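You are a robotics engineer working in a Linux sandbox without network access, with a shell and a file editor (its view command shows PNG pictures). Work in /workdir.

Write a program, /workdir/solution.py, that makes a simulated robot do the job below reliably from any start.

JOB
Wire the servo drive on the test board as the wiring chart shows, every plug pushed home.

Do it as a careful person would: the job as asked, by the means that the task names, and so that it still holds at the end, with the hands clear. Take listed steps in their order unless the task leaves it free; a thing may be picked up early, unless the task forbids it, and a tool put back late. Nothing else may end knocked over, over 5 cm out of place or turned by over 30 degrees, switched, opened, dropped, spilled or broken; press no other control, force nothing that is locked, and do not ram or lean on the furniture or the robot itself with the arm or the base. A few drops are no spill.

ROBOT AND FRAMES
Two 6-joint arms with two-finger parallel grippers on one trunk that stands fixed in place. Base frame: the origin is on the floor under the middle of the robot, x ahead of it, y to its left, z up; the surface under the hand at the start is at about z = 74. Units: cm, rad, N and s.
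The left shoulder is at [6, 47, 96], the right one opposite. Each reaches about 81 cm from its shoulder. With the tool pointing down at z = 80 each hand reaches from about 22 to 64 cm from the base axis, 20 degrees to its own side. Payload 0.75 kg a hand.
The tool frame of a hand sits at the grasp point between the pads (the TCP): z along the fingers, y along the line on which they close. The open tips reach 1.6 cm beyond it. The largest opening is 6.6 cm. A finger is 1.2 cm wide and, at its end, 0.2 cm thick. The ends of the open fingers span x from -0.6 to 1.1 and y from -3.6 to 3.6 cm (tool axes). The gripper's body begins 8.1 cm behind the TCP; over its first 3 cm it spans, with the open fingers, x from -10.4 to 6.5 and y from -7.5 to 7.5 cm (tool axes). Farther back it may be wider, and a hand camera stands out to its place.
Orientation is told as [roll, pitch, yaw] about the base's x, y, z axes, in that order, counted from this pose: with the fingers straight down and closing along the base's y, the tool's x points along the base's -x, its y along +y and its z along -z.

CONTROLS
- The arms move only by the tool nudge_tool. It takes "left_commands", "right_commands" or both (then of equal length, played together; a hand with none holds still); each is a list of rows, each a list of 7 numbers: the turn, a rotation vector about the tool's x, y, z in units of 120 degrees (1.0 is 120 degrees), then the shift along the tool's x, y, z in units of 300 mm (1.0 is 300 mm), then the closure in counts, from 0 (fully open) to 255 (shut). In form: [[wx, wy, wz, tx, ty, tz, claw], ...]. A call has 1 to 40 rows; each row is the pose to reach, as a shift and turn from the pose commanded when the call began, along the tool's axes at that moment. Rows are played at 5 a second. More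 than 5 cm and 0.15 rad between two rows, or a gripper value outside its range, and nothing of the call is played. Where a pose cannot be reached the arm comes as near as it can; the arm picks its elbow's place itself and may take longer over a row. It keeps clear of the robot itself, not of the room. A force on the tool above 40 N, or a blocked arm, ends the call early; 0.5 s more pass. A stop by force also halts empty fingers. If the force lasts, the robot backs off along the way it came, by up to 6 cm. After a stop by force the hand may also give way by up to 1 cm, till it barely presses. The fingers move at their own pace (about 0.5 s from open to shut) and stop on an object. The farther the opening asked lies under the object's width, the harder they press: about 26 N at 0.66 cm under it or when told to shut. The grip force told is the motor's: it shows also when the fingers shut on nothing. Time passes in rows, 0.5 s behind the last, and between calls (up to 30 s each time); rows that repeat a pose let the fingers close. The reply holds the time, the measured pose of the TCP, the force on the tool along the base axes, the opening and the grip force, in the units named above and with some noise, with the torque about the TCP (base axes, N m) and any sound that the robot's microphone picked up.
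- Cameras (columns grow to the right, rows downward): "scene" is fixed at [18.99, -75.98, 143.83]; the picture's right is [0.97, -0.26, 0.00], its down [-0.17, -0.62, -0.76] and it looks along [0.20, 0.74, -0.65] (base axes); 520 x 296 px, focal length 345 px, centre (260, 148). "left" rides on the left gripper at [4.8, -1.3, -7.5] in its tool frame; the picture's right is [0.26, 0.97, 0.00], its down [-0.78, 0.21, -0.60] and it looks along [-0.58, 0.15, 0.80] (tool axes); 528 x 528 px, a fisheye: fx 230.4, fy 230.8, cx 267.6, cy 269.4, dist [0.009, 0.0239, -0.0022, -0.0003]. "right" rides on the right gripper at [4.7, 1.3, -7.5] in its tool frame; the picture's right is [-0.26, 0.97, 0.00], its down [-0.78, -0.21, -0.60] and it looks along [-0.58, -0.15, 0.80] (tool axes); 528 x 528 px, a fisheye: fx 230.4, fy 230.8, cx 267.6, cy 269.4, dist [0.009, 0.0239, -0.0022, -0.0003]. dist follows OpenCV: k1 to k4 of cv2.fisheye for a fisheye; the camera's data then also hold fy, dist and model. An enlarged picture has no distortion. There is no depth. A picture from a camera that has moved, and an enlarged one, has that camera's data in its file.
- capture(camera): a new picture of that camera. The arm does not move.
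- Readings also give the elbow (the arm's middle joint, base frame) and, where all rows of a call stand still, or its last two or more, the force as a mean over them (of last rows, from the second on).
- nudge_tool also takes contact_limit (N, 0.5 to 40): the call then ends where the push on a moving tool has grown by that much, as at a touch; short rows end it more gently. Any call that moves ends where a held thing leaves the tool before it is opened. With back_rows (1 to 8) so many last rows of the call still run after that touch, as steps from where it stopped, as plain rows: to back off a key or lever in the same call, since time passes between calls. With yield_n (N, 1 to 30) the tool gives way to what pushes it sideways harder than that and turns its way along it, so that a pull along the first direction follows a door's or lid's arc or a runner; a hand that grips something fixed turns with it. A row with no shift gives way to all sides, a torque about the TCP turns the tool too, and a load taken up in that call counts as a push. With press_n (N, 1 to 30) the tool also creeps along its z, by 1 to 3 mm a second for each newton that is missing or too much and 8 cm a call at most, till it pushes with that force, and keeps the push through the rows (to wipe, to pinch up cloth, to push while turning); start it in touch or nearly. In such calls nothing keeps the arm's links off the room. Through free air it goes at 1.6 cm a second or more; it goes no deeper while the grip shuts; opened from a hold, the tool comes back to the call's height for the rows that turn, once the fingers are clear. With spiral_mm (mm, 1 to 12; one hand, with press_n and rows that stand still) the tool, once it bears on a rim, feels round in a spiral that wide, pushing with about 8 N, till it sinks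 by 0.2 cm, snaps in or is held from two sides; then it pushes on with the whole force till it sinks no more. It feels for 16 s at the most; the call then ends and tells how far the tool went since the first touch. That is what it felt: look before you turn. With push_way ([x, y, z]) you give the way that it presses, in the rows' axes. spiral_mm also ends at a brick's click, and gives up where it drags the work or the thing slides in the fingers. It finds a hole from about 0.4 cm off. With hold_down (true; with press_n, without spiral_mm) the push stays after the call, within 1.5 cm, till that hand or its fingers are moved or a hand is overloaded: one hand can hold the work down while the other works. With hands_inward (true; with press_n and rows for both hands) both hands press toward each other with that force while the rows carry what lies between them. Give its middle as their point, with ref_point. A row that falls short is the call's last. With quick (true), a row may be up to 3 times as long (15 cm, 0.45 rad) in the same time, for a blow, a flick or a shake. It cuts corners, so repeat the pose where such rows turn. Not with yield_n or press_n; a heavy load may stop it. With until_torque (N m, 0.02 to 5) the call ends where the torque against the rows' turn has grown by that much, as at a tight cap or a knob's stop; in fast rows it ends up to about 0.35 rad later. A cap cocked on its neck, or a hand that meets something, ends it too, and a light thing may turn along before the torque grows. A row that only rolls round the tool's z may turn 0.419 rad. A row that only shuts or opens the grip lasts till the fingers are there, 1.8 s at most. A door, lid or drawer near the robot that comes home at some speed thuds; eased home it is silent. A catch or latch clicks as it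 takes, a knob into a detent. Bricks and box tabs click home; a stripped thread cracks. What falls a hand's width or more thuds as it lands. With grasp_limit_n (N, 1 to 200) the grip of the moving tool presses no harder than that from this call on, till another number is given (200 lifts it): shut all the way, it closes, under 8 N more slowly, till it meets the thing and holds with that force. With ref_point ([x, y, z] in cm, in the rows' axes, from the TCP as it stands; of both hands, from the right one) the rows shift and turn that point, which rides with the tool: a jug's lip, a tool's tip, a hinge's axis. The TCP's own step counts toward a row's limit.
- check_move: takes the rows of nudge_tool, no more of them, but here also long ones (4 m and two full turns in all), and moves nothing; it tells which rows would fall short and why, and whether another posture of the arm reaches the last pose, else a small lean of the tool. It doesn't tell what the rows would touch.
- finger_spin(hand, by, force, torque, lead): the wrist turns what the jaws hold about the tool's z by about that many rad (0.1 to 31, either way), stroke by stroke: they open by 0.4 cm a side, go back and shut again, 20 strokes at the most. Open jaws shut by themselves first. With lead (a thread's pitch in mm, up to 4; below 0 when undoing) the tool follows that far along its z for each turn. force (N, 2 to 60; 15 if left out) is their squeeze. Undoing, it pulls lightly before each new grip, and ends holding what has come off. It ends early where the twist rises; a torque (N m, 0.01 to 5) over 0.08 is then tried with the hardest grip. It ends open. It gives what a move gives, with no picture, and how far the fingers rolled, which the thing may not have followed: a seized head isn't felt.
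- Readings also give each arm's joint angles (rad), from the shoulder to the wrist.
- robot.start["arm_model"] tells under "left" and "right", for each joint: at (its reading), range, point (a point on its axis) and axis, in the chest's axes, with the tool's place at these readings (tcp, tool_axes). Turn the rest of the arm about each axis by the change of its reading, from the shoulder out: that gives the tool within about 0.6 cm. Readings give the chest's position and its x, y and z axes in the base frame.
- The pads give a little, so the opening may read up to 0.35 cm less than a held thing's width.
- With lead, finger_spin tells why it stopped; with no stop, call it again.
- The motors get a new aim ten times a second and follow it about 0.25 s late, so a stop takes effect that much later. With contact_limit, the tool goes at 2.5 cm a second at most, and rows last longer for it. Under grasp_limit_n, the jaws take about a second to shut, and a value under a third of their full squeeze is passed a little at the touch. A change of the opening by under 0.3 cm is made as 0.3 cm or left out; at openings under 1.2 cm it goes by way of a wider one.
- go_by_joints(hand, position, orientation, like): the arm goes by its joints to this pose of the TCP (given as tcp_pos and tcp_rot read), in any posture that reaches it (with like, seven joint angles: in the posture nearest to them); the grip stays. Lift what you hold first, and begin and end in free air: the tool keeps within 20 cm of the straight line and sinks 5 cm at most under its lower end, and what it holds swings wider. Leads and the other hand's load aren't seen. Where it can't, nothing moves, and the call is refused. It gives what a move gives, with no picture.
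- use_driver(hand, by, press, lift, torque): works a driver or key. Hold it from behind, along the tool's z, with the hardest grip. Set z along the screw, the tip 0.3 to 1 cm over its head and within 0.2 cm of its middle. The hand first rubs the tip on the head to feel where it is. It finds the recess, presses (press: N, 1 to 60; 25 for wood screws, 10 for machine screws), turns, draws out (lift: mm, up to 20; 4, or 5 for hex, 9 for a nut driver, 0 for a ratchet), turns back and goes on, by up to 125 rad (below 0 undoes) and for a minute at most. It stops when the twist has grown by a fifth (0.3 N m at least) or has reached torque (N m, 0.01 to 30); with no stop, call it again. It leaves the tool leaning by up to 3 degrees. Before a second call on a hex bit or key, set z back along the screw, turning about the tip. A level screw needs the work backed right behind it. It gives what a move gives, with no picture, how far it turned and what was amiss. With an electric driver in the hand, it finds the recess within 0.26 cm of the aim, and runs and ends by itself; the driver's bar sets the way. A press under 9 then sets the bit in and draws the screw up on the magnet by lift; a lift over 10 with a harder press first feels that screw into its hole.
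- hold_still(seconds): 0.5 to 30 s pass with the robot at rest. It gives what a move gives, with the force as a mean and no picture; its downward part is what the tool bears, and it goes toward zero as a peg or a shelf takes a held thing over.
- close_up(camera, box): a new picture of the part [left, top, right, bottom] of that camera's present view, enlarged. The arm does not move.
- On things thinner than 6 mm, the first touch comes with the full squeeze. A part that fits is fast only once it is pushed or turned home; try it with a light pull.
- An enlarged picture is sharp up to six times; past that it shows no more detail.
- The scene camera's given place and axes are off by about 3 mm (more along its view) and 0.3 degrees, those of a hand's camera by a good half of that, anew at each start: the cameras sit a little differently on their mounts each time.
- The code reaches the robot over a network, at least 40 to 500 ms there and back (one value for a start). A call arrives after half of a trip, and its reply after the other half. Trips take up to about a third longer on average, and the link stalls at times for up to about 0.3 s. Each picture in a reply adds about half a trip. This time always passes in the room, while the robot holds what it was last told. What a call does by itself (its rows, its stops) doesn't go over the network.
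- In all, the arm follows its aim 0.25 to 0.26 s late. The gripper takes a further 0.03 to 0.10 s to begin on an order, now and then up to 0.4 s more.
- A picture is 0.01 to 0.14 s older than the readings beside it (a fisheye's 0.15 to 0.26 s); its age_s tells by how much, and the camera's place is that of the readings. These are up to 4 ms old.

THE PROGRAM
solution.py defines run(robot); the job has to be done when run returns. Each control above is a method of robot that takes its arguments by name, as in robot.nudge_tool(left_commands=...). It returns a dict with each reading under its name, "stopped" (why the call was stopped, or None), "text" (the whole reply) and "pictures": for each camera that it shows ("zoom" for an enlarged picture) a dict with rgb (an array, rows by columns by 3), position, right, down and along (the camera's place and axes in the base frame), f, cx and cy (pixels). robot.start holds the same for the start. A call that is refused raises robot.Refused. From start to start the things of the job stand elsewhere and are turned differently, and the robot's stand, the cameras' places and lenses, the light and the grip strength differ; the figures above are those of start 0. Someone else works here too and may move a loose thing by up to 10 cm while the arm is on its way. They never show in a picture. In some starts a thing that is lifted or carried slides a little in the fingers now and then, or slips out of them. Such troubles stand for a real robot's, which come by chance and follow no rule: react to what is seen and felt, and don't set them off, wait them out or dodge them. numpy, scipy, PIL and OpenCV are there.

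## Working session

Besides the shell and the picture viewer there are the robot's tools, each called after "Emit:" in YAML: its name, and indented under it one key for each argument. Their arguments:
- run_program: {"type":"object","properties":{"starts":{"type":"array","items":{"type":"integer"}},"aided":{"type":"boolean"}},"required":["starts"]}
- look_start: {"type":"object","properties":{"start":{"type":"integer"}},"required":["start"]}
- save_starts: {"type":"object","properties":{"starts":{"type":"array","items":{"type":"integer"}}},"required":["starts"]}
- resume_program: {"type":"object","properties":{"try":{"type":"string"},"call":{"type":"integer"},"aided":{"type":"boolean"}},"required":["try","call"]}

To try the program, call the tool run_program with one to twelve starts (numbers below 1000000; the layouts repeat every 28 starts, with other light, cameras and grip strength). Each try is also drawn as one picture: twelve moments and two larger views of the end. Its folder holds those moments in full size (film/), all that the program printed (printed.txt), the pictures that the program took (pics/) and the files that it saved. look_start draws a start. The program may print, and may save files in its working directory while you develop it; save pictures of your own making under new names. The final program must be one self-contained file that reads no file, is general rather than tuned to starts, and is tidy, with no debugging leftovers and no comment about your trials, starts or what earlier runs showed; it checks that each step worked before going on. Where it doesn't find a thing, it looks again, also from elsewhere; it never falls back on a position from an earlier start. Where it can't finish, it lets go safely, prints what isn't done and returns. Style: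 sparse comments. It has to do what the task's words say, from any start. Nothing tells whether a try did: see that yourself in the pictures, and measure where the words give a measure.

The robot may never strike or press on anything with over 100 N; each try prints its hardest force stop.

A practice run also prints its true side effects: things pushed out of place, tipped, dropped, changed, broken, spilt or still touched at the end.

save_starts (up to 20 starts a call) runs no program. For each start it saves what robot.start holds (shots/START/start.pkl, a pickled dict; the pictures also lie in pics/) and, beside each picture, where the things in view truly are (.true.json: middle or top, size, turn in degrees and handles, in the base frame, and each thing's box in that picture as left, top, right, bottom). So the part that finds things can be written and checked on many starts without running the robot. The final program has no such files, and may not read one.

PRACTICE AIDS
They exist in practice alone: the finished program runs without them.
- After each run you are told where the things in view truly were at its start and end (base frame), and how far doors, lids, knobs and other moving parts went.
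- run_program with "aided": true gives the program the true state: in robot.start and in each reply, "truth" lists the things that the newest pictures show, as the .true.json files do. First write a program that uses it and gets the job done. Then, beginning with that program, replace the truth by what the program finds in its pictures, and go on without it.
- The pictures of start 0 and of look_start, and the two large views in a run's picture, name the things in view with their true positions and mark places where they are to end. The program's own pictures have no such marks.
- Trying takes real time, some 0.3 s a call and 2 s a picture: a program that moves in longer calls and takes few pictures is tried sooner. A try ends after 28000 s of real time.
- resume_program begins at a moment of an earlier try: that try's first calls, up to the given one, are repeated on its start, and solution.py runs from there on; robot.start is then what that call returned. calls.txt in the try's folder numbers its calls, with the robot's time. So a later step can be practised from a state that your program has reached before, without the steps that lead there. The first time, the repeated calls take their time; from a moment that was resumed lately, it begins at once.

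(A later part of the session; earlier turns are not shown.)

Emit:
run_program:
  starts: [0,1,2,3,4,5,6,7,8,16]
  aided: true

```text
start 0: the program ran to its end; ended at 993 s after 577 calls; force stops 13, the hardest at 42 N; side effects: none; picture: runs/018_start0/film.png
truly, at the start (base frame, cm): black lead middle [46.7, -7.6, 74.3]; black plug middle [45.5, 11.6, 74.7], turned 3.0 degrees; black plug middle [47.8, -26.9, 74.7], turned -177.0 degrees; yellow lead middle [39.9, -17.6, 74.3]; yellow plug middle [39.5, 1.7, 74.7], turned 1.0 degrees; yellow plug middle [40.0, -36.9, 74.7], turned -179.0 degrees; blue lead middle [35.7, -4.4, 74.4]; blue plug middle [35.0, 14.7, 74.8], turned 7.0 degrees; blue plug middle [31.0, -22.8, 74.8], turned 156.0 degrees; green lead middle [33.9, -15.6, 74.4]; green plug middle [35.5, 3.9, 74.8], turned -5.0 degrees; green plug middle [32.0, -35.1, 74.8], turned 175.0 degrees; red lead middle [30.6, 0.2, 74.3]; red plug middle [32.4, 26.3, 74.8], turned -4.0 degrees; red plug middle [28.5, -25.9, 74.8], turned 177.0 degrees; wiring chart middle [75.0, -1.7, 87.3], turned -89.0 degrees
truly, at the end (base frame, cm): black lead middle [43.8, 9.7, 75.7]; black plug middle [43.2, 19.5, 75.1], turned 49.0 degrees; black plug middle [47.9, 17.3, 76.0], turned 15.0 degrees; yellow lead middle [44.5, -0.6, 77.2]; yellow plug middle [50.7, 14.4, 78.2], turned -88.0 degrees; yellow plug middle [47.6, -16.7, 75.8], turned -116.0 degrees; blue lead middle [47.8, -18.4, 76.7]; blue plug middle [50.8, -15.6, 78.2], turned 88.0 degrees; blue plug middle [50.8, -25.5, 78.3], turned 93.0 degrees; green lead middle [41.9, -22.6, 76.6]; green plug middle [50.8, -11.0, 78.2], turned -89.0 degrees; green plug middle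 [50.8, -33.5, 78.2], turned -91.0 degrees; red lead middle [35.4, -20.8, 75.0]; red plug middle [50.8, -6.4, 78.2], turned -89.0 degrees; red plug middle [40.3, -41.9, 74.8], turned -128.0 degrees
Stopped: time cap
Not done: the black lead is not home in a POWER socket.
Not done: the black lead is not home in a POWER socket.
Not done: the yellow lead is not home in a SENSOR socket.
Not done: the red lead is not home in a LAMP socket.

start 1: the program ran to its end; ended at 952 s after 655 calls; force stops 35, the hardest at 48 N; side effects: none; picture: runs/018_start1/film.png
truly, at the start (base frame, cm): black lead middle [44.8, 6.4, 74.3]; black plug middle [42.8, 25.6, 74.7], turned 6.0 degrees; black plug middle [46.7, -12.8, 74.7], turned -174.0 degrees; yellow lead middle [36.1, -6.5, 74.3]; yellow plug middle [32.2, 12.4, 74.7], turned 12.0 degrees; yellow plug middle [40.0, -25.4, 74.7], turned -166.0 degrees; blue lead middle [39.4, 16.8, 74.4]; blue plug middle [39.0, 36.1, 74.8], turned -1.0 degrees; blue plug middle [40.2, -2.6, 74.8], turned -174.0 degrees; green lead middle [40.9, 2.9, 74.5]; green plug middle [36.2, 21.7, 74.8], turned 5.0 degrees; green plug middle [50.0, -14.2, 74.9], turned -146.0 degrees; red lead middle [28.4, 11.2, 74.3]; red plug middle [28.9, 37.4, 74.8], turned -1.0 degrees; red plug middle [27.6, -14.9, 74.8], turned 179.0 degrees
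truly, at the end (base frame, cm): black lead middle [41.5, 19.7, 76.2]; black plug middle [50.8, 29.5, 78.2], turned -90.0 degrees; black plug middle [50.7, 12.8, 78.3], turned -89.0 degrees; yellow lead middle [41.1, 16.1, 76.3]; yellow plug middle [50.8, 24.5, 78.2], turned -90.0 degrees; yellow plug middle [50.8, 8.2, 78.3], turned -91.0 degrees; blue lead middle [40.6, -10.9, 76.1]; blue plug middle [50.8, -5.6, 78.2], turned -90.0 degrees; blue plug middle [50.8, -15.5, 78.2], turned -89.0 degrees; green lead middle [41.9, -12.0, 76.2]; green plug middle [50.7, -1.0, 78.2], turned -90.0 degrees; green plug middle [50.7, -23.5, 78.3], turned -89.0 degrees; red lead middle [36.1, -11.8, 75.0]; red plug middle [50.8, 3.6, 78.2], turned -89.0 degrees; red plug middle [41.7, -32.5, 74.8], turned -121.0 degrees
Stopped: time cap
Not done: the red lead is not home in a LAMP socket.

start 2: the program ran to its end; ended at 910 s after 609 calls; force stops 17, the hardest at 40 N; side effects: none; picture: runs/018_start2/film.png
truly, at the start (base frame, cm): black lead middle [34.9, -0.9, 74.3]; black plug middle [36.9, 18.3, 74.7], turned -6.0 degrees; black plug middle [32.7, -20.1, 74.7], turned 174.0 degrees; yellow lead middle [34.9, -10.1, 74.4]; yellow plug middle [35.0, 9.2, 74.7], turned -2.0 degrees; yellow plug middle [34.8, -29.4, 74.7], turned 180.0 degrees; blue lead middle [33.1, 12.3, 74.4]; blue plug middle [33.1, 31.6, 74.8], turned 0.0 degrees; blue plug middle [32.9, -7.1, 74.8], turned 180.0 degrees; green lead middle [28.2, -9.6, 74.4]; green plug middle [30.7, 9.8, 74.8], turned -8.0 degrees; green plug middle [25.4, -29.0, 74.8], turned 172.0 degrees; red lead middle [26.0, 4.0, 74.3]; red plug middle [27.1, 30.1, 74.8], turned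 -3.0 degrees; red plug middle [24.5, -22.1, 74.8], turned 177.0 degrees; wiring chart middle [69.4, -3.9, 87.3], turned -89.0 degrees
truly, at the end (base frame, cm): black lead middle [36.4, 14.6, 76.7]; black plug middle [45.8, 24.5, 78.3], turned -89.0 degrees; black plug middle [45.7, 7.8, 78.3], turned -89.0 degrees; yellow lead middle [35.6, 12.7, 75.7]; yellow plug middle [44.4, 21.7, 74.7], turned -87.0 degrees; yellow plug middle [45.8, 3.3, 78.2], turned -92.0 degrees; blue lead middle [35.6, -15.3, 76.3]; blue plug middle [45.7, -10.6, 78.3], turned -90.0 degrees; blue plug middle [45.8, -20.5, 78.2], turned -90.0 degrees; green lead middle [36.8, -17.0, 76.2]; green plug middle [45.8, -6.0, 78.3], turned -90.0 degrees; green plug middle [45.4, -28.5, 78.1], turned -89.0 degrees; red lead middle [35.2, -19.8, 76.2]; red plug middle [45.5, -1.4, 78.2], turned -89.0 degrees; red plug middle [45.4, -37.0, 78.1], turned -88.0 degrees
Stopped: time cap
Not done: the yellow lead is not home in a SENSOR socket.
Not done: the red lead is not home in a LAMP socket.
Not done: the red lead is not home in a LAMP socket.
Not done: the green lead is not home in a KEYS socket.

start 3: the program ran to its end; ended at 910 s after 631 calls; force stops 18, the hardest at 45 N; side effects: none; picture: runs/018_start3/film.png
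truly, at the start (base frame, cm): black lead middle [40.3, 9.7, 74.3]; black plug middle [38.7, 28.9, 74.7], turned 4.0 degrees; black plug middle [41.7, -9.6, 74.7], turned -175.0 degrees; yellow lead middle [32.9, -6.3, 74.3]; yellow plug middle [29.7, 12.8, 74.7], turned 9.0 degrees; yellow plug middle [36.0, -25.3, 74.7], turned -171.0 degrees; blue lead middle [39.9, -6.3, 74.4]; blue plug middle [37.7, 12.9, 74.8], turned 6.0 degrees; blue plug middle [41.8, -25.6, 74.8], turned -174.0 degrees; green lead middle [31.0, -13.6, 74.4]; green plug middle [28.7, 5.8, 74.8], turned 6.0 degrees; green plug middle [33.1, -33.1, 74.8], turned -174.0 degrees; red lead middle [26.8, 2.2, 74.3]; red plug middle [28.6, 28.2, 74.8], turned -4.0 degrees; red plug middle [24.8, -23.9, 74.8], turned 176.0 degrees; wiring chart middle [68.7, -4.0, 87.3], turned -88.0 degrees
truly, at the end (base frame, cm): black lead middle [36.0, 15.6, 76.5]; black plug middle [45.7, 24.4, 78.2], turned -88.0 degrees; black plug middle [45.8, 7.8, 78.2], turned -89.0 degrees; yellow lead middle [32.6, 10.4, 75.3]; yellow plug middle [45.7, 19.5, 78.2], turned -88.0 degrees; yellow plug middle [35.2, -3.8, 74.7], turned -127.0 degrees; blue lead middle [40.2, -10.6, 78.3]; blue plug middle [45.8, -10.6, 78.2], turned -91.0 degrees; blue plug middle [45.8, -20.5, 78.2], turned -91.0 degrees; green lead middle [37.1, -18.1, 76.4]; green plug middle [45.3, -6.0, 78.4], turned -85.0 degrees; green plug middle [45.8, -28.5, 78.2], turned -90.0 degrees; red lead middle [37.5, -17.5, 76.7]; red plug middle [45.8, -1.4, 78.2], turned -91.0 degrees; red plug middle [45.8, -37.0, 78.1], turned -88.0 degrees
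Stopped: time cap
Not done: the yellow lead is not home in a SENSOR socket.
Not done: the green lead is not home in a KEYS socket.

start 4: the program ran to its end; ended at 982 s after 625 calls; force stops 22, the hardest at 40 N; side effects: none; picture: runs/018_start4/film.png
truly, at the start (base frame, cm): black lead middle [44.3, 8.4, 74.4]; black plug middle [43.4, 27.7, 74.7], turned 4.0 degrees; black plug middle [43.0, -10.8, 74.8], turned 170.0 degrees; yellow lead middle [45.1, -10.2, 74.3]; yellow plug middle [41.3, 8.7, 74.7], turned 16.0 degrees; yellow plug middle [47.4, -29.4, 74.7], turned -173.0 degrees; blue lead middle [43.2, 16.0, 74.5]; blue plug middle [38.8, 34.8, 74.8], turned 10.0 degrees; blue plug middle [47.3, -2.9, 74.8], turned -174.0 degrees; green lead middle [35.1, -0.4, 74.4]; green plug middle [34.6, 19.1, 74.8], turned -1.0 degrees; green plug middle [36.6, -20.0, 74.8], turned -176.0 degrees; red lead middle [32.2, 12.3, 74.3]; red plug middle [32.3, 38.5, 74.8], turned 0.0 degrees; red plug middle [31.8, -13.8, 74.8], turned 179.0 degrees
truly, at the end (base frame, cm): black lead middle [37.4, 27.1, 75.2]; black plug middle [50.4, 34.5, 78.1], turned -91.0 degrees; black plug middle [42.8, 16.9, 74.7], turned -99.0 degrees; yellow lead middle [36.9, 22.4, 75.8]; yellow plug middle [50.7, 29.5, 78.2], turned -90.0 degrees; yellow plug middle [41.3, 12.8, 74.8], turned -11.0 degrees; blue lead middle [43.0, -1.5, 77.3]; blue plug middle [50.7, -0.6, 78.2], turned -90.0 degrees; blue plug middle [50.7, -10.4, 78.2], turned 88.0 degrees; green lead middle [43.3, -4.2, 77.8]; green plug middle [50.8, 4.1, 78.3], turned -91.0 degrees; green plug middle [50.8, -18.4, 78.2], turned -93.0 degrees; red lead middle [40.7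, -8.8, 75.8]; red plug middle [50.8, 8.6, 78.2], turned -90.0 degrees; red plug middle [50.8, -27.0, 78.3], turned -92.0 degrees; wiring chart middle [74.4, 5.8, 87.3], turned -91.0 degrees
Stopped: time cap
Not done: the black lead is not home in a POWER socket.
Not done: the black lead is not home in a POWER socket.
Not done: the yellow lead is not home in a SENSOR socket.
Not done: the blue lead is not home in a PEDAL socket.

start 5: the program ran to its end; ended at 917 s after 581 calls; force stops 17, the hardest at 46 N; side effects: none; picture: runs/018_start5/film.png
truly, at the start (base frame, cm): black lead middle [47.4, 7.5, 74.3]; black plug middle [48.7, 26.8, 74.7], turned -4.0 degrees; black plug middle [45.5, -11.7, 74.7], turned 174.0 degrees; yellow lead middle [48.0, -5.9, 74.3]; yellow plug middle [50.7, 13.2, 74.7], turned -14.0 degrees; yellow plug middle [46.9, -25.2, 74.7], turned 178.0 degrees; blue lead middle [37.9, 14.1, 74.4]; blue plug middle [37.7, 33.4, 74.8], turned 0.0 degrees; blue plug middle [40.7, -4.9, 74.8], turned -163.0 degrees; green lead middle [29.4, -5.3, 74.4]; green plug middle [27.9, 14.2, 74.8], turned 4.0 degrees; green plug middle [30.7, -24.8, 74.8], turned -176.0 degrees; red lead middle [35.3, 5.2, 74.3]; red plug middle [33.1, 31.3, 74.8], turned 5.0 degrees; red plug middle [37.3, -20.9, 74.8], turned -175.0 degrees
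truly, at the end (base frame, cm): black lead middle [41.1, 21.0, 76.4]; black plug middle [50.7, 29.5, 78.3], turned -90.0 degrees; black plug middle [50.7, 12.8, 78.3], turned -89.0 degrees; yellow lead middle [45.7, -6.1, 74.6]; yellow plug middle [51.0, 10.3, 74.7], turned 5.0 degrees; yellow plug middle [32.0, -16.0, 75.1], turned 138.0 degrees; blue lead middle [40.7, -9.4, 76.4]; blue plug middle [50.8, -5.6, 78.2], turned -91.0 degrees; blue plug middle [50.8, -15.5, 78.2], turned -90.0 degrees; green lead middle [41.7, -12.3, 76.6]; green plug middle [50.3, -0.9, 78.3], turned -92.0 degrees; green plug middle [50.8, -23.5, 78.2], turned -90.0 degrees; red lead middle [39.7, -14.1, 75.4]; red plug middle [49.4, 4.7, 74.9], turned -72.0 degrees; red plug middle [50.8, -32.0, 78.3], turned -92.0 degrees
Stopped: time cap
Not done: the yellow lead is not home in a SENSOR socket.
Not done: the yellow lead is not home in a SENSOR socket.
Not done: the red lead is not home in a LAMP socket.
Not done: the green lead is not home in a KEYS socket.

start 6: the program ran to its end; ended at 933 s after 528 calls; force stops 8, the hardest at 43 N; side effects: none; picture: runs/018_start6/film.png
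truly, at the start (base frame, cm): black lead middle [42.4, 5.3, 74.4]; black plug middle [43.9, 24.6, 74.7], turned -5.0 degrees; black plug middle [39.6, -13.7, 74.8], turned 165.0 degrees; yellow lead middle [38.0, -18.2, 74.3]; yellow plug middle [38.4, 1.1, 74.7], turned -1.0 degrees; yellow plug middle [37.4, -37.4, 74.7], turned 179.0 degrees; blue lead middle [40.7, -1.3, 74.3]; blue plug middle [38.0, 17.8, 74.8], turned 7.0 degrees; blue plug middle [43.0, -20.5, 74.8], turned -178.0 degrees; green lead middle [30.6, -21.2, 74.4]; green plug middle [29.5, -1.6, 74.8], turned 3.0 degrees; green plug middle [31.3, -40.8, 74.8], turned -177.0 degrees; red lead middle [31.0, -1.3, 74.3]; red plug middle [28.2, 24.7, 74.8], turned 6.0 degrees; red plug middle [33.5, -27.3, 74.8], turned -174.0 degrees; wiring chart middle [68.7, -7.0, 87.3], turned -89.0 degrees
truly, at the end (base frame, cm): black lead middle [41.0, -4.5, 78.0]; black plug middle [45.0, 3.8, 75.8], turned 64.0 degrees; black plug middle [45.8, 2.7, 78.2], turned -89.0 degrees; yellow lead middle [39.1, 3.1, 76.6]; yellow plug middle [45.8, 14.5, 78.2], turned -90.0 degrees; yellow plug middle [45.7, -1.9, 78.1], turned -88.0 degrees; blue lead middle [40.2, -14.4, 77.5]; blue plug middle [45.8, -15.5, 78.2], turned -92.0 degrees; blue plug middle [45.8, -25.4, 78.2], turned -93.0 degrees; green lead middle [38.0, -24.2, 78.2]; green plug middle [45.8, -11.0, 78.3], turned -95.0 degrees; green plug middle [45.8, -33.5, 78.2], turned -91.0 degrees; red lead middle [33.8, -16.5, 75.3]; red plug middle [45.7, -6.4, 78.1], turned -92.0 degrees; red plug middle [34.8, -40.5, 74.8], turned -163.0 degrees; wiring chart middle [68.7, -7.0, 87.3], turned -89.0 degrees
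Stopped: time cap
Not done: the black lead is not home in a POWER socket.
Not done: the red lead is not home in a LAMP socket.

start 7: the program ran to its end; ended at 709 s after 402 calls; force stops 8, the hardest at 40 N; side effects: none; picture: runs/018_start7/film.png
truly, at the start (base frame, cm): black lead middle [37.2, 3.2, 74.5]; black plug middle [39.0, 22.3, 74.7], turned 1.0 degrees; black plug middle [33.9, -15.7, 74.7], turned 173.0 degrees; yellow lead middle [35.7, 2.2, 74.4]; yellow plug middle [30.1, 20.7, 74.7], turned 11.0 degrees; yellow plug middle [41.1, -16.2, 74.7], turned -166.0 degrees; blue lead middle [34.3, 11.5, 74.4]; blue plug middle [35.0, 30.8, 74.8], turned -2.0 degrees; blue plug middle [33.5, -7.8, 74.8], turned -177.0 degrees; green lead middle [30.0, -14.0, 74.4]; green plug middle [30.4, 5.5, 74.8], turned -2.0 degrees; green plug middle [29.4, -33.6, 74.8], turned 178.0 degrees; red lead middle [25.8, 11.0, 74.3]; red plug middle [25.9, 37.1, 74.8], turned -1.0 degrees; red plug middle [25.3, -15.2, 74.8], turned 179.0 degrees
truly, at the end (base frame, cm): black lead middle [35.4, 19.7, 75.3]; black plug middle [44.0, 30.9, 74.7], turned -64.0 degrees; black plug middle [45.6, 12.8, 78.3], turned -90.0 degrees; yellow lead middle [39.0, 11.8, 77.5]; yellow plug middle [45.8, 24.4, 78.3], turned -88.0 degrees; yellow plug middle [45.8, 8.1, 78.2], turned -88.0 degrees; blue lead middle [38.8, -5.1, 77.1]; blue plug middle [45.7, -5.6, 78.2], turned -91.0 degrees; blue plug middle [45.8, -15.5, 78.3], turned -91.0 degrees; green lead middle [36.8, -12.2, 76.5]; green plug middle [45.5, -0.9, 78.3], turned -91.0 degrees; green plug middle [45.8, -23.5, 78.3], turned -90.0 degrees; red lead middle [35.6, -14.2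, 76.0]; red plug middle [45.7, 3.6, 78.3], turned -89.0 degrees; red plug middle [45.8, -32.0, 78.2], turned -91.0 degrees; wiring chart middle [69.2, 6.2, 87.3], turned -88.0 degrees
Not done: the black lead is not home in a POWER socket.
Not done: the green lead is not home in a KEYS socket.

start 8: the program ran to its end; ended at 910 s after 518 calls; force stops 16, the hardest at 40 N; side effects: none; picture: runs/018_start8/film.png
truly, at the start (base frame, cm): black lead middle [40.7, 7.0, 74.3]; black plug middle [41.8, 26.3, 74.7], turned -3.0 degrees; black plug middle [39.5, -12.3, 74.7], turned 177.0 degrees; yellow lead middle [32.9, 2.0, 74.3]; yellow plug middle [30.5, 21.2, 74.7], turned 7.0 degrees; yellow plug middle [35.3, -17.1, 74.7], turned -172.0 degrees; blue lead middle [36.3, 13.2, 74.4]; blue plug middle [37.2, 32.6, 74.8], turned -3.0 degrees; blue plug middle [35.3, -6.1, 74.8], turned 179.0 degrees; green lead middle [31.3, -7.5, 74.4]; green plug middle [30.1, 12.0, 74.8], turned 3.0 degrees; green plug middle [32.3, -27.1, 74.8], turned -177.0 degrees; red lead middle [26.4, 9.7, 74.3]; red plug middle [27.0, 35.9, 74.8], turned -2.0 degrees; red plug middle [25.6, -16.4, 74.8], turned 179.0 degrees
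truly, at the end (base frame, cm): black lead middle [36.1, 21.5, 74.9]; black plug middle [44.9, 37.9, 74.7], turned -31.0 degrees; black plug middle [34.4, 4.0, 74.7], turned -156.0 degrees; yellow lead middle [35.0, 10.6, 75.8]; yellow plug middle [36.9, 24.5, 74.7], turned -64.0 degrees; yellow plug middle [45.8, 8.1, 78.2], turned -88.0 degrees; blue lead middle [38.6, -5.3, 76.9]; blue plug middle [45.8, -5.6, 78.2], turned -91.0 degrees; blue plug middle [45.8, -15.4, 78.2], turned -92.0 degrees; green lead middle [25.6, -13.3, 74.3]; green plug middle [26.3, 4.3, 74.8], turned -24.0 degrees; green plug middle [37.6, -25.8, 74.8], turned -108.0 degrees; red lead middle [23.5, -14.4, 74.4]; red plug middle [24.2, 10.6, 74.8], turned 3.0 degrees; red plug middle [34.4, -32.6, 74.8], turned -98.0 degrees; wiring chart middle [69.6, 1.0, 87.3], turned -89.0 degrees
Stopped: time cap
Not done: the black lead is not home in a POWER socket.
Not done: the black lead is not home in a POWER socket.
Not done: the yellow lead is not home in a SENSOR socket.
Not done: the red lead is not home in a LAMP socket.
Not done: the red lead is not home in a LAMP socket.
Not done: the green lead is not home in a KEYS socket.
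Not done: the green lead is not home in a KEYS socket.

start 16: the program ran to its end; ended at 932 s after 616 calls; force stops 37, the hardest at 55 N; side effects: none; picture: runs/018_start16/film.png
truly, at the start (base frame, cm): black lead middle [40.9, 9.8, 74.3]; black plug middle [40.0, 29.1, 74.7], turned 2.0 degrees; black plug middle [41.7, -9.5, 74.7], turned -178.0 degrees; yellow lead middle [38.6, -8.1, 74.3]; yellow plug middle [39.1, 11.2, 74.7], turned -2.0 degrees; yellow plug middle [38.0, -27.4, 74.7], turned 178.0 degrees; blue lead middle [35.5, 8.7, 74.4]; blue plug middle [35.5, 28.1, 74.8], turned 0.0 degrees; blue plug middle [35.3, -10.6, 74.8], turned 180.0 degrees; green lead middle [28.2, -10.8, 74.4]; green plug middle [27.6, 8.8, 74.8], turned 1.0 degrees; green plug middle [28.5, -30.4, 74.8], turned -179.0 degrees; red lead middle [24.3, 5.7, 74.3]; red plug middle [24.7, 31.8, 74.8], turned -1.0 degrees; red plug middle [23.7, -20.5, 74.8], turned 179.0 degrees; wiring chart middle [68.9, -5.4, 87.3], turned -90.0 degrees
truly, at the end (base frame, cm): black lead middle [37.3, 12.3, 77.6]; black plug middle [45.5, 24.4, 78.1], turned -87.0 degrees; black plug middle [45.2, 7.4, 78.1], turned -80.0 degrees; yellow lead middle [36.6, 9.0, 77.6]; yellow plug middle [45.7, 19.6, 78.2], turned -91.0 degrees; yellow plug middle [45.7, 3.1, 78.3], turned -87.0 degrees; blue lead middle [35.7, -15.6, 76.1]; blue plug middle [45.8, -10.6, 78.2], turned -90.0 degrees; blue plug middle [45.8, -20.5, 78.2], turned -89.0 degrees; green lead middle [37.0, -17.3, 76.3]; green plug middle [45.7, -6.0, 78.2], turned -90.0 degrees; green plug middle [45.8, -28.5, 78.2], turned -90.0 degrees; red lead middle [34.6, -18.1, 75.4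]; red plug middle [45.8, -1.4, 78.2], turned -85.0 degrees; red plug middle [44.8, -37.2, 75.0], turned -123.0 degrees; wiring chart middle [68.9, -5.4, 87.3], turned -90.0 degrees
Stopped: time cap
Not done: the black lead is not home in a POWER socket.
Not done: the black lead is not home in a POWER socket.
Not done: the red lead is not home in a LAMP socket.
```

```bash
cd /workdir && cat > att.py <<'E'
import sys,re,glob
for run in [r for a in sys.argv[1:] for r in sorted(glob.glob(f'runs/{a}*' if '_' not in a else f'runs/{a}'),key=lambda r:int(r.split('start')[1]))]:
    print(run);cur='';last='';t=''
    for l in open(run+'/o.txt'):
        if l.startswith('== call'): t=l.split()[2]+'/'+l.split()[3][2:]
        if l.startswith('PLAN'):
            if cur: print(cur)
            cur=t+' '+' '.join(l.split()[1:4]).replace('left','L').replace('right','R')+(' D' if 'direct' in l else ' R')
        if l.startswith('grip'): cur+=' w'+l.split()[1]
        if l.startswith('  F'): last=l
        if l.startswith('push'): cur+=' '+':'.join(l.split()[1:3])+('!' if 'stopped' in last else '')+('SNAP' if 'SNAP' in l else '')
        if l.startswith('TROUBLE'): cur+=' <'+l[8:].replace('the plug ','').replace('the fingers ','')[:22].strip()+'>'
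        if l.startswith('NB'): cur+=' {'+l[3:].strip()+'}'
        if l.startswith(('END','Trace')): cur+='\n'+l.strip()
    print(cur)
E
python3 att.py 018
```

```text
runs/018_start0
27/56 black 9.2 R D w2.17 18:0.64! <has slipped out>
62/121 black 25.87 L D w2.09 33:0.63! <has slipped out>
99/184 green -27.09 R D w1.48 15:1.08SNAP
131/239 green -4.6 R D w1.48 21:1.06SNAP
164/298 blue -9.2 R D w1.48 21:1.13SNAP
198/359 yellow 4.6 R D w1.48 24:0.58! <has slipped out>
234/423 yellow 20.87 L D w1.6 9:-0.26 18:0.74SNAP
274/487 blue -19.12 R D w1.48 18:1.11SNAP
306/550 red -35.53 R D w1.44 9:0.03 9:0.01 15:0.28 9:-0.02 9:-0.02 9:-0.02 <does not go in>
382/670 red 0.0 R D w1.44 21:1.13!SNAP
416/732 red -35.53 R D w1.48 15:0.12! 3:-0.04! 15:0.13! 9:-0.08 3:0.05! 9:0.1 <does not go in>
490/843 black 25.87 L D <is not where it was se>
504/870 red -35.53 R D w1.48 15:0.15 3:-0.18! 9:-0.1 9:-0.2 9:-0.32 9:-0.28 <does not go in>
END t=992 calls 577
runs/018_start1
27/50 black 25.87 L D w2.07 21:0.8SNAP
60/103 black 9.2 L D w2.1 24:0.73SNAP
94/156 green -27.09 R D w1.43 18:0.96SNAP
127/206 green -4.6 R D w1.46 18:0.95SNAP
159/256 yellow 20.87 L D w1.48 24:0.78SNAP
192/307 yellow 4.6 L D w1.51 21:0.88SNAP
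223/354 blue -19.12 R D w1.46 21:1.08SNAP
258/409 blue -9.2 R D w1.46 21:1.08SNAP
292/463 red 0.0 L D w1.46 24:1.13!SNAP
323/510 red -35.53 R D w1.46 9:-0.05 9:-0.05! 15:0.08! 3:-0.28! 3:-0.31! 3:-0.41! <does not go in>
392/596 red -35.53 R D w1.46 9:-0.06 3:-0.68! 3:-0.48! 3:-0.63! 3:-0.5! 3:-0.62! <does not go in>
457/690 red -35.53 R D w1.46 9:-0.07 15:0.15 3:-0.27! 3:-0.42! 3:-0.43! 3:-0.54! <does not go in>
525/779 red -35.53 R D w1.46 9:-0.04 6:0.0! 9:0.05! 9:-0.15! 9:-0.02! 6:0.01! <does not go in>
596/873 red -35.53 R D w1.46 9:-0.01 3:-0.36! 3:-0.32! 3:-0.39! 3:-0.39! 3:-0.33! <does not go in>
END t=952 calls 655
runs/018_start2
27/51 black 25.87 L D w2.09 27:0.87! <has slipped out>
60/101 yellow 4.6 R D w1.49 24:0.98SNAP
98/162 yellow 20.87 L D w1.5 27:0.64! <has slipped out>
132/213 green -27.09 R D w1.46 30:1.88 27:1.69 24:1.8 21:1.36! 24:1.04! 18:0.58! <does not go in>
249/364 black 9.2 L D w2.09 24:0.91SNAP
282/415 black 25.87 L D w2.09 21:1.18SNAP
312/458 blue -19.12 R D w1.46 21:1.17SNAP
344/507 green -4.6 R D w1.46 21:1.16SNAP
378/562 green -27.09 R D w1.46 30:1.07! <has slipped out>
415/612 red 0.0 L D w1.45 21:0.9! <has slipped out>
449/665 blue -9.2 R D w1.46 24:1.04SNAP
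485/719 red -35.53 R R w1.46
505/759 red -35.53 R D w1.46 27:1.03! <has slipped out>
541/810 red -35.53 R D w1.46 24:0.86! <has slipped out>
579/862 red 0.0 R D <is not where it was se>
595/887 red 0.0 R D <is out of reach>
END t=910 calls 609
runs/018_start3
27/49 yellow 4.6 R D w1.48 30:0.5! <has slipped out>
65/107 black 25.87 L D w2.11 9:0.04 18:0.84SNAP
105/163 blue -19.12 R D w1.44 21:1.11SNAP
137/211 green -27.09 R D w1.48 24:1.05SNAP
171/262 yellow 20.87 L D w1.48 18:0.87SNAP
200/306 red -35.53 R D w1.48 15:0.26 15:0.24 12:0.16! 15:0.13 15:0.17 21:0.6! <does not go in>
297/428 yellow 4.6 L D w1.48 21:0.68! <has slipped out>
331/479 blue -9.2 R D w1.44 21:1.32SNAP
367/534 black 9.2 L D w2.11 18:0.82SNAP
397/581 red 0.0 L D w1.44 24:1.17!SNAP
428/627 red -35.53 R D w1.44 18:0.66! 27:0.98! <has slipped out>
481/695 green -4.6 R D w1.48 33:1.0! <has slipped out>
521/754 yellow 4.6 L D w1.48 <stopped in row 7 (left>
540/786 green -4.6 R D w1.48 33:1.07! <has slipped out>
581/843 red -35.53 R D w1.44 18:0.71! 30:1.63SNAP
END t=910 calls 631
runs/018_start4
27/53 black 25.87 L D w2.09 33:1.74! <has slipped out>
63/111 green -27.09 R D w1.44 18:1.08SNAP
99/171 green -4.6 L D w1.48 21:0.84! <has slipped out>
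132/227 green -4.6 L D w1.44 27:1.69 21:1.14SNAP
183/302 blue -9.2 L D w1.44 21:1.1SNAP
214/355 blue -19.12 R D w1.48 9:0.05 21:1.01! <has slipped out>
261/429 yellow 20.87 L D w1.48 21:0.88SNAP
292/479 yellow 4.6 L D w1.29 <stopped in row 14 (lef>
310/512 black 9.2 L D w2.09 27:0.72! <has slipped out>
348/575 red 0.0 L D w1.44 21:1.27SNAP
382/629 red -35.53 R D w1.44 15:0.5! 15:0.68! 15:0.19 15:1.22SNAP
449/719 black 9.2 L D w2.09 27:0.78! <has slipped out>
484/772 yellow 4.6 L D w1.48 24:0.85! <has slipped out>
519/825 black 9.2 L D w2.09 24:0.75! <has slipped out>
554/878 yellow 4.6 L D w1.29 9:0.06 9:0.03 9:-0.07 9:-0.02 9:0.03 9:0.02 <does not go in>
END t=982 calls 625
runs/018_start5
27/52 black 25.87 L D w2.33 <did not close on alone>
42/80 black 9.2 L D <is not where it was se>
55/106 black 25.87 L D w2.3 9:0.09 27:0.58! <has slipped out>
98/170 blue -19.12 R D w1.48 18:1.02SNAP
134/228 yellow 4.6 R R w1.5
154/266 yellow 4.6 L D w1.95 <did not close on alone>
169/295 red -35.53 R D w1.48 21:0.61! 30:0.93! <has slipped out>
224/378 green -27.09 R D w1.5 27:1.1SNAP
259/429 black 9.2 L D w2.1 15:0.34 9:0.09 9:0.07 24:1.02SNAP
318/513 green -4.6 R D w1.48 27:0.66! <has slipped out>
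355/572 blue -9.2 R D w1.45 18:1.08SNAP
389/629 green -4.6 R D w1.48 24:0.61! <has slipped out>
427/690 green -4.6 R D w1.48 27:0.64! <has slipped out>
466/749 red 0.0 L D w1.45 27:0.74! <has slipped out>
501/802 red -35.53 R D w1.45 24:1.12SNAP
536/849 black 25.87 L D w2.1 27:0.79!SNAP
567/892 yellow 4.6 L D <is out of reach>
END t=917 calls 581
runs/018_start6
27/56 yellow 4.6 R D w1.49 27:0.88!SNAP
63/121 blue -19.12 R D w1.45 18:1.03SNAP
96/180 yellow 20.87 L D w1.49 18:0.87SNAP
128/238 green -27.09 R D w1.45 15:1.05SNAP
160/296 red -35.53 R D w1.45 15:0.52! 9:0.05 15:0.15 9:-0.02 15:0.09 6:-0.03! <does not go in>
247/436 blue -9.2 R D w1.49 15:1.1SNAP
278/491 black 9.2 R D w0.33 <did not close on alone>
295/528 red 0.0 R D w1.45 24:1.04SNAP
331/595 red -35.53 R D w1.45 15:0.23 9:0.02! 9:0.07 9:-0.07! 3:-0.04! 9:0.04 <does not go in>
402/707 green -4.6 R D w1.45 9:-0.01 9:0.07 27:0.8! <has slipped out>
460/808 black 9.2 R D w2.11 18:0.95SNAP
494/871 green -4.6 R D w1.45 21:1.18SNAP
END t=933 calls 528
runs/018_start7
27/56 yellow 4.6 L D w1.53 12:0.49SNAP
55/109 black 25.87 L D w2.11 30:0.74! <has slipped out>
89/166 black 9.2 L D w2.09 27:0.88!SNAP
124/226 blue -9.2 L D w1.44 27:0.96!SNAP
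159/286 blue -19.12 R D w1.48 21:1.18SNAP
194/347 yellow 20.87 L D w1.49 21:0.89SNAP
224/399 green -4.6 R D w1.46 24:0.9! <has slipped out>
260/467 green -27.09 R D w1.48 24:1.06SNAP
294/523 red -35.53 R D w1.48 18:0.55! 21:1.09SNAP
342/602 red 0.0 L D w1.48 15:0.99SNAP
END t=709 calls 402
runs/018_start8
27/61 black 9.2 L D <is out of reach>
40/90 yellow 4.6 L D w1.5 15:1.04SNAP
68/143 blue -9.2 L D w1.46 12:1.17SNAP
96/197 black 25.87 L D w2.11 30:0.65! 27:1.11! <has slipped out>
147/284 blue -19.12 R D w1.46 18:1.18SNAP
181/345 green -27.09 R D w1.46 24:0.83! <has slipped out>
217/412 black 25.87 L D w2.07 27:0.74! 27:0.87! <has slipped out>
268/495 green -27.09 R D w1.46 27:0.79! 15:0.26 27:0.86! <has slipped out>
334/598 red -35.53 R D w1.46 18:0.74! 30:1.81 30:2.08 9:1.88 9:1.9 9:1.95 <does not go in>
430/754 yellow 20.87 L D w1.5 15:0.32 30:0.53! <has slipped out>
481/845 yellow 20.87 L D w1.5 30:0.73! <has slipped out>
END t=910 calls 518
runs/018_start16
27/52 yellow 20.87 L D w1.5 18:0.87SNAP
56/99 yellow 4.6 R D w1.47 27:0.66! <has slipped out>
94/159 black 9.2 L D w2.1 24:0.99! <has slipped out>
128/212 black 25.87 L D w2.06 30:0.85! <has slipped out>
164/263 yellow 4.6 L D w1.47 24:0.86SNAP
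200/318 green -27.09 R D w1.44 39:1.97SNAP
241/379 green -4.6 R D w1.47 18:1.02SNAP
275/437 blue -19.12 R D w1.47 18:1.17SNAP
307/488 blue -9.2 R D w1.47 18:1.2SNAP
339/539 red -35.53 R D w1.47 21:0.71! 33:1.67 15:0.24 9:0.04 9:0.04 9:0.04 <does not go in>
431/662 red 0.0 L D w1.47 15:1.11SNAP
463/715 red -35.53 R D w1.44 21:0.73! 30:0.94! <has slipped out>
514/778 red -35.53 R D w1.44 3:-0.64! 3:-0.81! 3:-0.69! 3:-0.73! 3:-1.11! 3:-0.73! <does not go in>
581/885 red -35.53 R D w1.47 24:0.97! <has slipped out>
END t=932 calls 616
```

```bash
cd /workdir && sed -n '/call 27 /,/call 131 /p' runs/018_start0/o.txt | grep -v "cost" | cut -c1-250; echo; sed -n '/call 323 /,/call 392 /p' runs/018_start1/o.txt | grep -v "cost" | cut -c1-330
```

```text
== call 27 t=56 cpu=9 home 0
PLAN black 9.2 right [0.6, 0.13, 0, -0.55, 0.9, 0.0] direct
close [ 0.17  0.03 -0.05  0.    0.01 -0.04] 0.52 1.05
along [(-0.55, 0.0), (-1.0, 0.01)]
down [-0.15 -0.01  0.02  0.    0.    0.  ] dz 0.07 [-3.59 -0.76  6.7 ] None
grip 2.17 None
in hand [ 0.22 -0.05  0.02 -0.   -0.04 -0.01] 0.46 6 2.13
  run [-0.46 -0.07 -0.47] T[-0.33  0.47 -0.38] 1 87
  run [-0.37 -0.15  0.08] T[-0.23  0.37  0.12] -0 87
  run [-0.48 -0.01 -0.05] T[-0.34  0.57  0.02] 1 88
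  in [ 0.09 -0.05 -0.05] T[0.17 0.48 0.02] 1 88
  F3 [ 0.17 -0.06 -0.05] [-0.05 -0.01] [-18. -22.   2.] T[0.27 0.48 0.02] -0 87 
  F6 [ 0.19 -0.06 -0.03] [-0.04  0.01] [-22. -20.   3.] T[0.36 0.58 0.02] -0 87 
  F9 [ 0.22 -0.07 -0.04] [-0.03  0.01] [-28. -22.   3.] T[0.36 0.58 0.02] -0 87 
  F12 [ 0.53 -0.09 -0.07] [-0.06 -0.01] [-17.  -5.   2.] T[0.56 0.59 0.02] 1 87 
  F15 [ 0.58 -0.11 -0.04] [-0.08  0.  ] [-27. -12.   2.] T[0.66 0.59 0.02] 1 87 
  F18 [ 0.64  0.02 -0.08] [ 0.06 -0.03] [11. 20.  2.] T[0.66 0.59 0.02] 1 87 ['stopped in row 2 (right hand): the force on the tool passed its limit at 40 N (the readings are from after the stop); the commanded pose is now the measured one']
push 18 0.64 
TROUBLE the plug has slipped out
== call 62 t=121 cpu=12 home 0
PLAN black 25.87 left [0.3, 0, 0, -0.55, 1.3, 0.0] direct
close [-0.05  0.    0.02  0.   -0.    0.02] 0.67 0.8
along [(-0.55, 0.0), (-0.1, 0.01), (-1.0, 0.01), (0.35, 0.03)]
down [ 0.01  0.06 -0.02 -0.   -0.    0.  ] dz 0.01 [ 0.82 -1.59  6.9 ] None
grip 2.09 None
in hand [ 0.22  0.05 -0.13  0.   -0.06  0.  ] 0.53 4 2.09
  run [-0.43  0.01 -0.09] T[-0.5  0.6  0. ] 181 88
  run [-0.34 -0.03 -0.07] T[-0.4  0.5  0. ] 181 88
  in [ 0.1  -0.07 -0.09] T[-0.    0.51  0.  ] 181 88
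  F3 [ 0.24  0.01 -0.11] [ 0.01 -0.08] [-14.   6.   3.] T[0.2  0.61 0.  ] 181 87 
  F6 [ 0.32  0.02 -0.09] [ 0.03 -0.07] [-13.   3.   2.] T[0.2  0.61 0.  ] 181 88 
  F9 [ 0.39  0.   -0.13] [-0.   -0.11] [-16.   2.   0.] T[0.3  0.62 0.  ] 181 88 
  F12 [ 0.47  0.03 -0.1 ] [ 0.01 -0.07] [-23.   4.  -0.] T[0.4  0.62 0.  ] 181 87 
  F15 [ 0.51  0.02 -0.11] [ 0.01 -0.08] [-18.  -2.   1.] T[0.4  0.62 0.  ] 181 87 
  F18 [ 0.51  0.01 -0.11] [-0.   -0.08] [-25.   0.  -1.] T[0.4  0.62 0.  ] 181 87 
  F21 [ 0.57  0.01 -0.12] [ 0.01 -0.08] [-26.  -2.  -2.] T[0.4  0.62 0.  ] 181 87 
  F24 [ 0.61  0.03 -0.11] [ 0.03 -0.07] [-34.   0.  -2.] T[0.5  0.62 0.  ] 181 87 
  F27 [ 0.63  0.03 -0.11] [ 0.03 -0.07] [-35.  -1.  -3.] T[0.5  0.62 0.  ] 180 87 
  F30 [ 0.63  0.04 -0.12] [ 0.03 -0.07] [-34.  -3.  -4.] T[0.5  0.62 0.  ] 180 86 
  F33 [ 0.63  0.1  -0.09] [ 0.07 -0.04] [2. 0. 3.] T[0.5  0.62 0.  ] 181 86 ['stopped in row 2 (left hand): the force on the tool passed its limit at 40 N (the readings are from after the stop); the commanded pose is now the measured one']
push 33 0.63 
TROUBLE the plug has slipped out
== call 99 t=184 cpu=14 home 0
PLAN green -27.09 right [0.38, 0, 0, -0.55, 1.3, 0.0] direct
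close [ 0.06 -0.04 -0.08  0.   -0.   -0.02] 0.67 0.92
along [(-0.55, 0.0), (-1.0, 0.01)]
down [-0.03  0.03 -0.25 -0.01  0.   -0.  ] dz 0.24 [1.47 1.72 3.8 ] None
grip 1.48 None
in hand [ 0.01 -0.03 -0.04  0.   -0.02  0.  ] 0.83 0 1.48
  run [-0.42  0.02  0.03] T[ 0.19  0.57 -0.01] -0 88
  in [ 0.12  0.01 -0.06] T[ 0.69  0.58 -0.11] -0 88
  F3 [ 0.3  -0.07  0.02] [-0.06  0.02] [-11.  -1.   5.] T[ 0.89  0.58 -0.01] -0 88 
  F6 [ 0.44 -0.03  0.06] [-0.02  0.06] [-14.  -2.   1.] T[ 1.09  0.58 -0.01] -0 88 
  F9 [ 0.59 -0.05  0.06] [-0.03  0.06] [-12.   1.   2.] T[ 1.19  0.59 -0.01] -0 89 
  F12 [ 0.7  -0.05  0.05] [-0.03  0.06] [-23.  -3.   2.] T[ 1.29  0.59 -0.01] -0 88 
  F15 [ 1.08 -0.04  0.05] [-0.03  0.05] [-22.  -2.   0.] T[ 1.69  0.59 -0.01] -0 89 ['heard: snap']
push 15 1.08 SNAP
== call 131 t=239 cpu=17 home 1

== call 323 t=510 cpu=24 home 9
PLAN red -35.53 right [0.3, 0, 0, -0.55, 1.3, 0.0] direct
close [ 0.02 -0.32 -0.14  0.    0.01 -0.  ] 0.77 0.93
along [(-0.55, 0.0), (-1.0, 0.01)]
down [ 0.11 -0.12  0.05  0.   -0.   -0.  ] dz -0.08 [0.5 0.6 5.1] None
grip 1.46 None
in hand [ 0.01 -0.03 -0.02 -0.   -0.03  0.01] 0.64 0 1.46
  run [-0.35  0.01 -0.08] T[-1.11 -0.26 -0.28] -1 88
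  in [-0.06  0.08 -0.25] T[-0.91 -0.26 -0.48] -1 88
  F3 [-0.05  0.08 -0.26] [ 0.08 -0.21] [-15.  -1.   4.] T[-0.91 -0.26 -0.48] -1 87 
  F6 [-0.05  0.08 -0.27] [ 0.08 -0.22] [-22.  -3.   2.] T[-0.91 -0.26 -0.48] -1 87 
  F9 [-0.05  0.08 -0.27] [ 0.08 -0.22] [-21.  -2.   3.] T[-0.91 -0.26 -0.48] -1 87 
push 9 -0.05 
in hand [ 0.   -0.01  0.    0.   -0.01  0.  ] 0.65 0 1.46
  run [-0.33  0.04  0.01] T[-1.11 -0.26 -0.18] -1 88
  in [-0.07  0.15 -0.16] T[-0.91 -0.16 -0.38] -1 87
  F3 [-0.07  0.15 -0.18] [ 0.14 -0.14] [-30.  -6.   4.] T[-0.91 -0.16 -0.28] -1 87 
  F6 [-0.02  0.24 -0.14] [ 0.26 -0.1 ] [-24.  -2.   9.] T[-0.91 -0.06 -0.28] -2 87 
  F9 [-0.05  0.29 -0.07] [ 0.32 -0.04] [-0.  1.  1.] T[-0.91  0.04 -0.18] -2 88 ['stopped in row 2 (right hand): the force on the tool passed its limit at 40 N (the readings are from after the stop); the commanded pose is now the measured one']
push 9 -0.05 
  run [-0.35 -0.03 -0.02] T[-1.21 -0.36  0.02] -1 89
  in [ 0.09  0.   -0.08] T[-0.71 -0.27 -0.08] -1 89
  F3 [ 0.12  0.01 -0.1 ] [ 0.01 -0.08] [-24.  -7.   4.] T[-0.71 -0.27 -0.08] -1 89 
  F6 [ 0.12  0.01 -0.1 ] [ 0.01 -0.08] [-25.  -5.   2.] T[-0.71 -0.27 -0.08] -1 89 
  F9 [ 0.12  0.01 -0.1 ] [ 0.01 -0.08] [-31.  -5.  -0.] T[-0.71 -0.37 -0.08] -1 89 
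  F12 [ 0.11  0.01 -0.11] [ 0.01 -0.08] [-39.  -7.   1.] T[-0.71 -0.37 -0.08] -1 88 
  F15 [ 0.08  0.03 -0.1 ] [ 0.05 -0.07] [-3.  1.  3.] T[-0.71 -0.27 -0.08] -1 89 ['stopped in row 2 (right hand): the force on the tool passed its limit at 40 N (the readings are from after the stop); the commanded pose is now the measured one']
push 15 0.08 
in hand [-0.03 -0.04  0.04 -0.   -0.02  0.  ] 0.65 0 1.46
  run [-0.4  -0.02 -0.04] T[-1.21 -0.26 -0.48] -1 88
  in [-0.2   0.15 -0.02] T[-1.11 -0.06 -0.38] -2 88
  F3 [-0.28  0.41  0.03] [0.47 0.04] [-1.  2.  2.] T[-1.11  0.14 -0.38] -2 88 ['stopped in row 2 (right hand): the force on the tool passed its limit at 40 N (the readings are from after the stop); the commanded pose is now the measured one']
push 3 -0.28 
  run [-0.36 -0.02 -0.05] T[-1.11 -0.26 -0.28] -1 88
  in [-0.22  0.22  0.04] T[-1.11 -0.06 -0.18] -2 87
  F3 [-0.31  0.47  0.04] [0.51 0.08] [-13.  -1.   5.] T[-1.11  0.24 -0.18] -2 87 ['stopped in row 1 (right hand): the force on the tool passed its limit at 40 N (the readings are from after the stop); the commanded pose is now the measured one']
push 3 -0.31 
  run [-0.42  0.02 -0.06] T[-1.21 -0.26 -0.28] -1 88
  in [-0.2   0.11 -0.06] T[-1.11 -0.16 -0.28] -2 88
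  F3 [-0.41  0.53  0.04] [0.6  0.09] [-11.  -2.   4.] T[-1.21  0.34 -0.08] -3 87 ['stopped in row 2 (right hand): the force on the tool passed its limit at 44 N (the readings are from after the stop); the commanded pose is now the measured one']
push 3 -0.41 
TROUBLE the plug does not go in
== call 392 t=596 cpu=25 home 9
```

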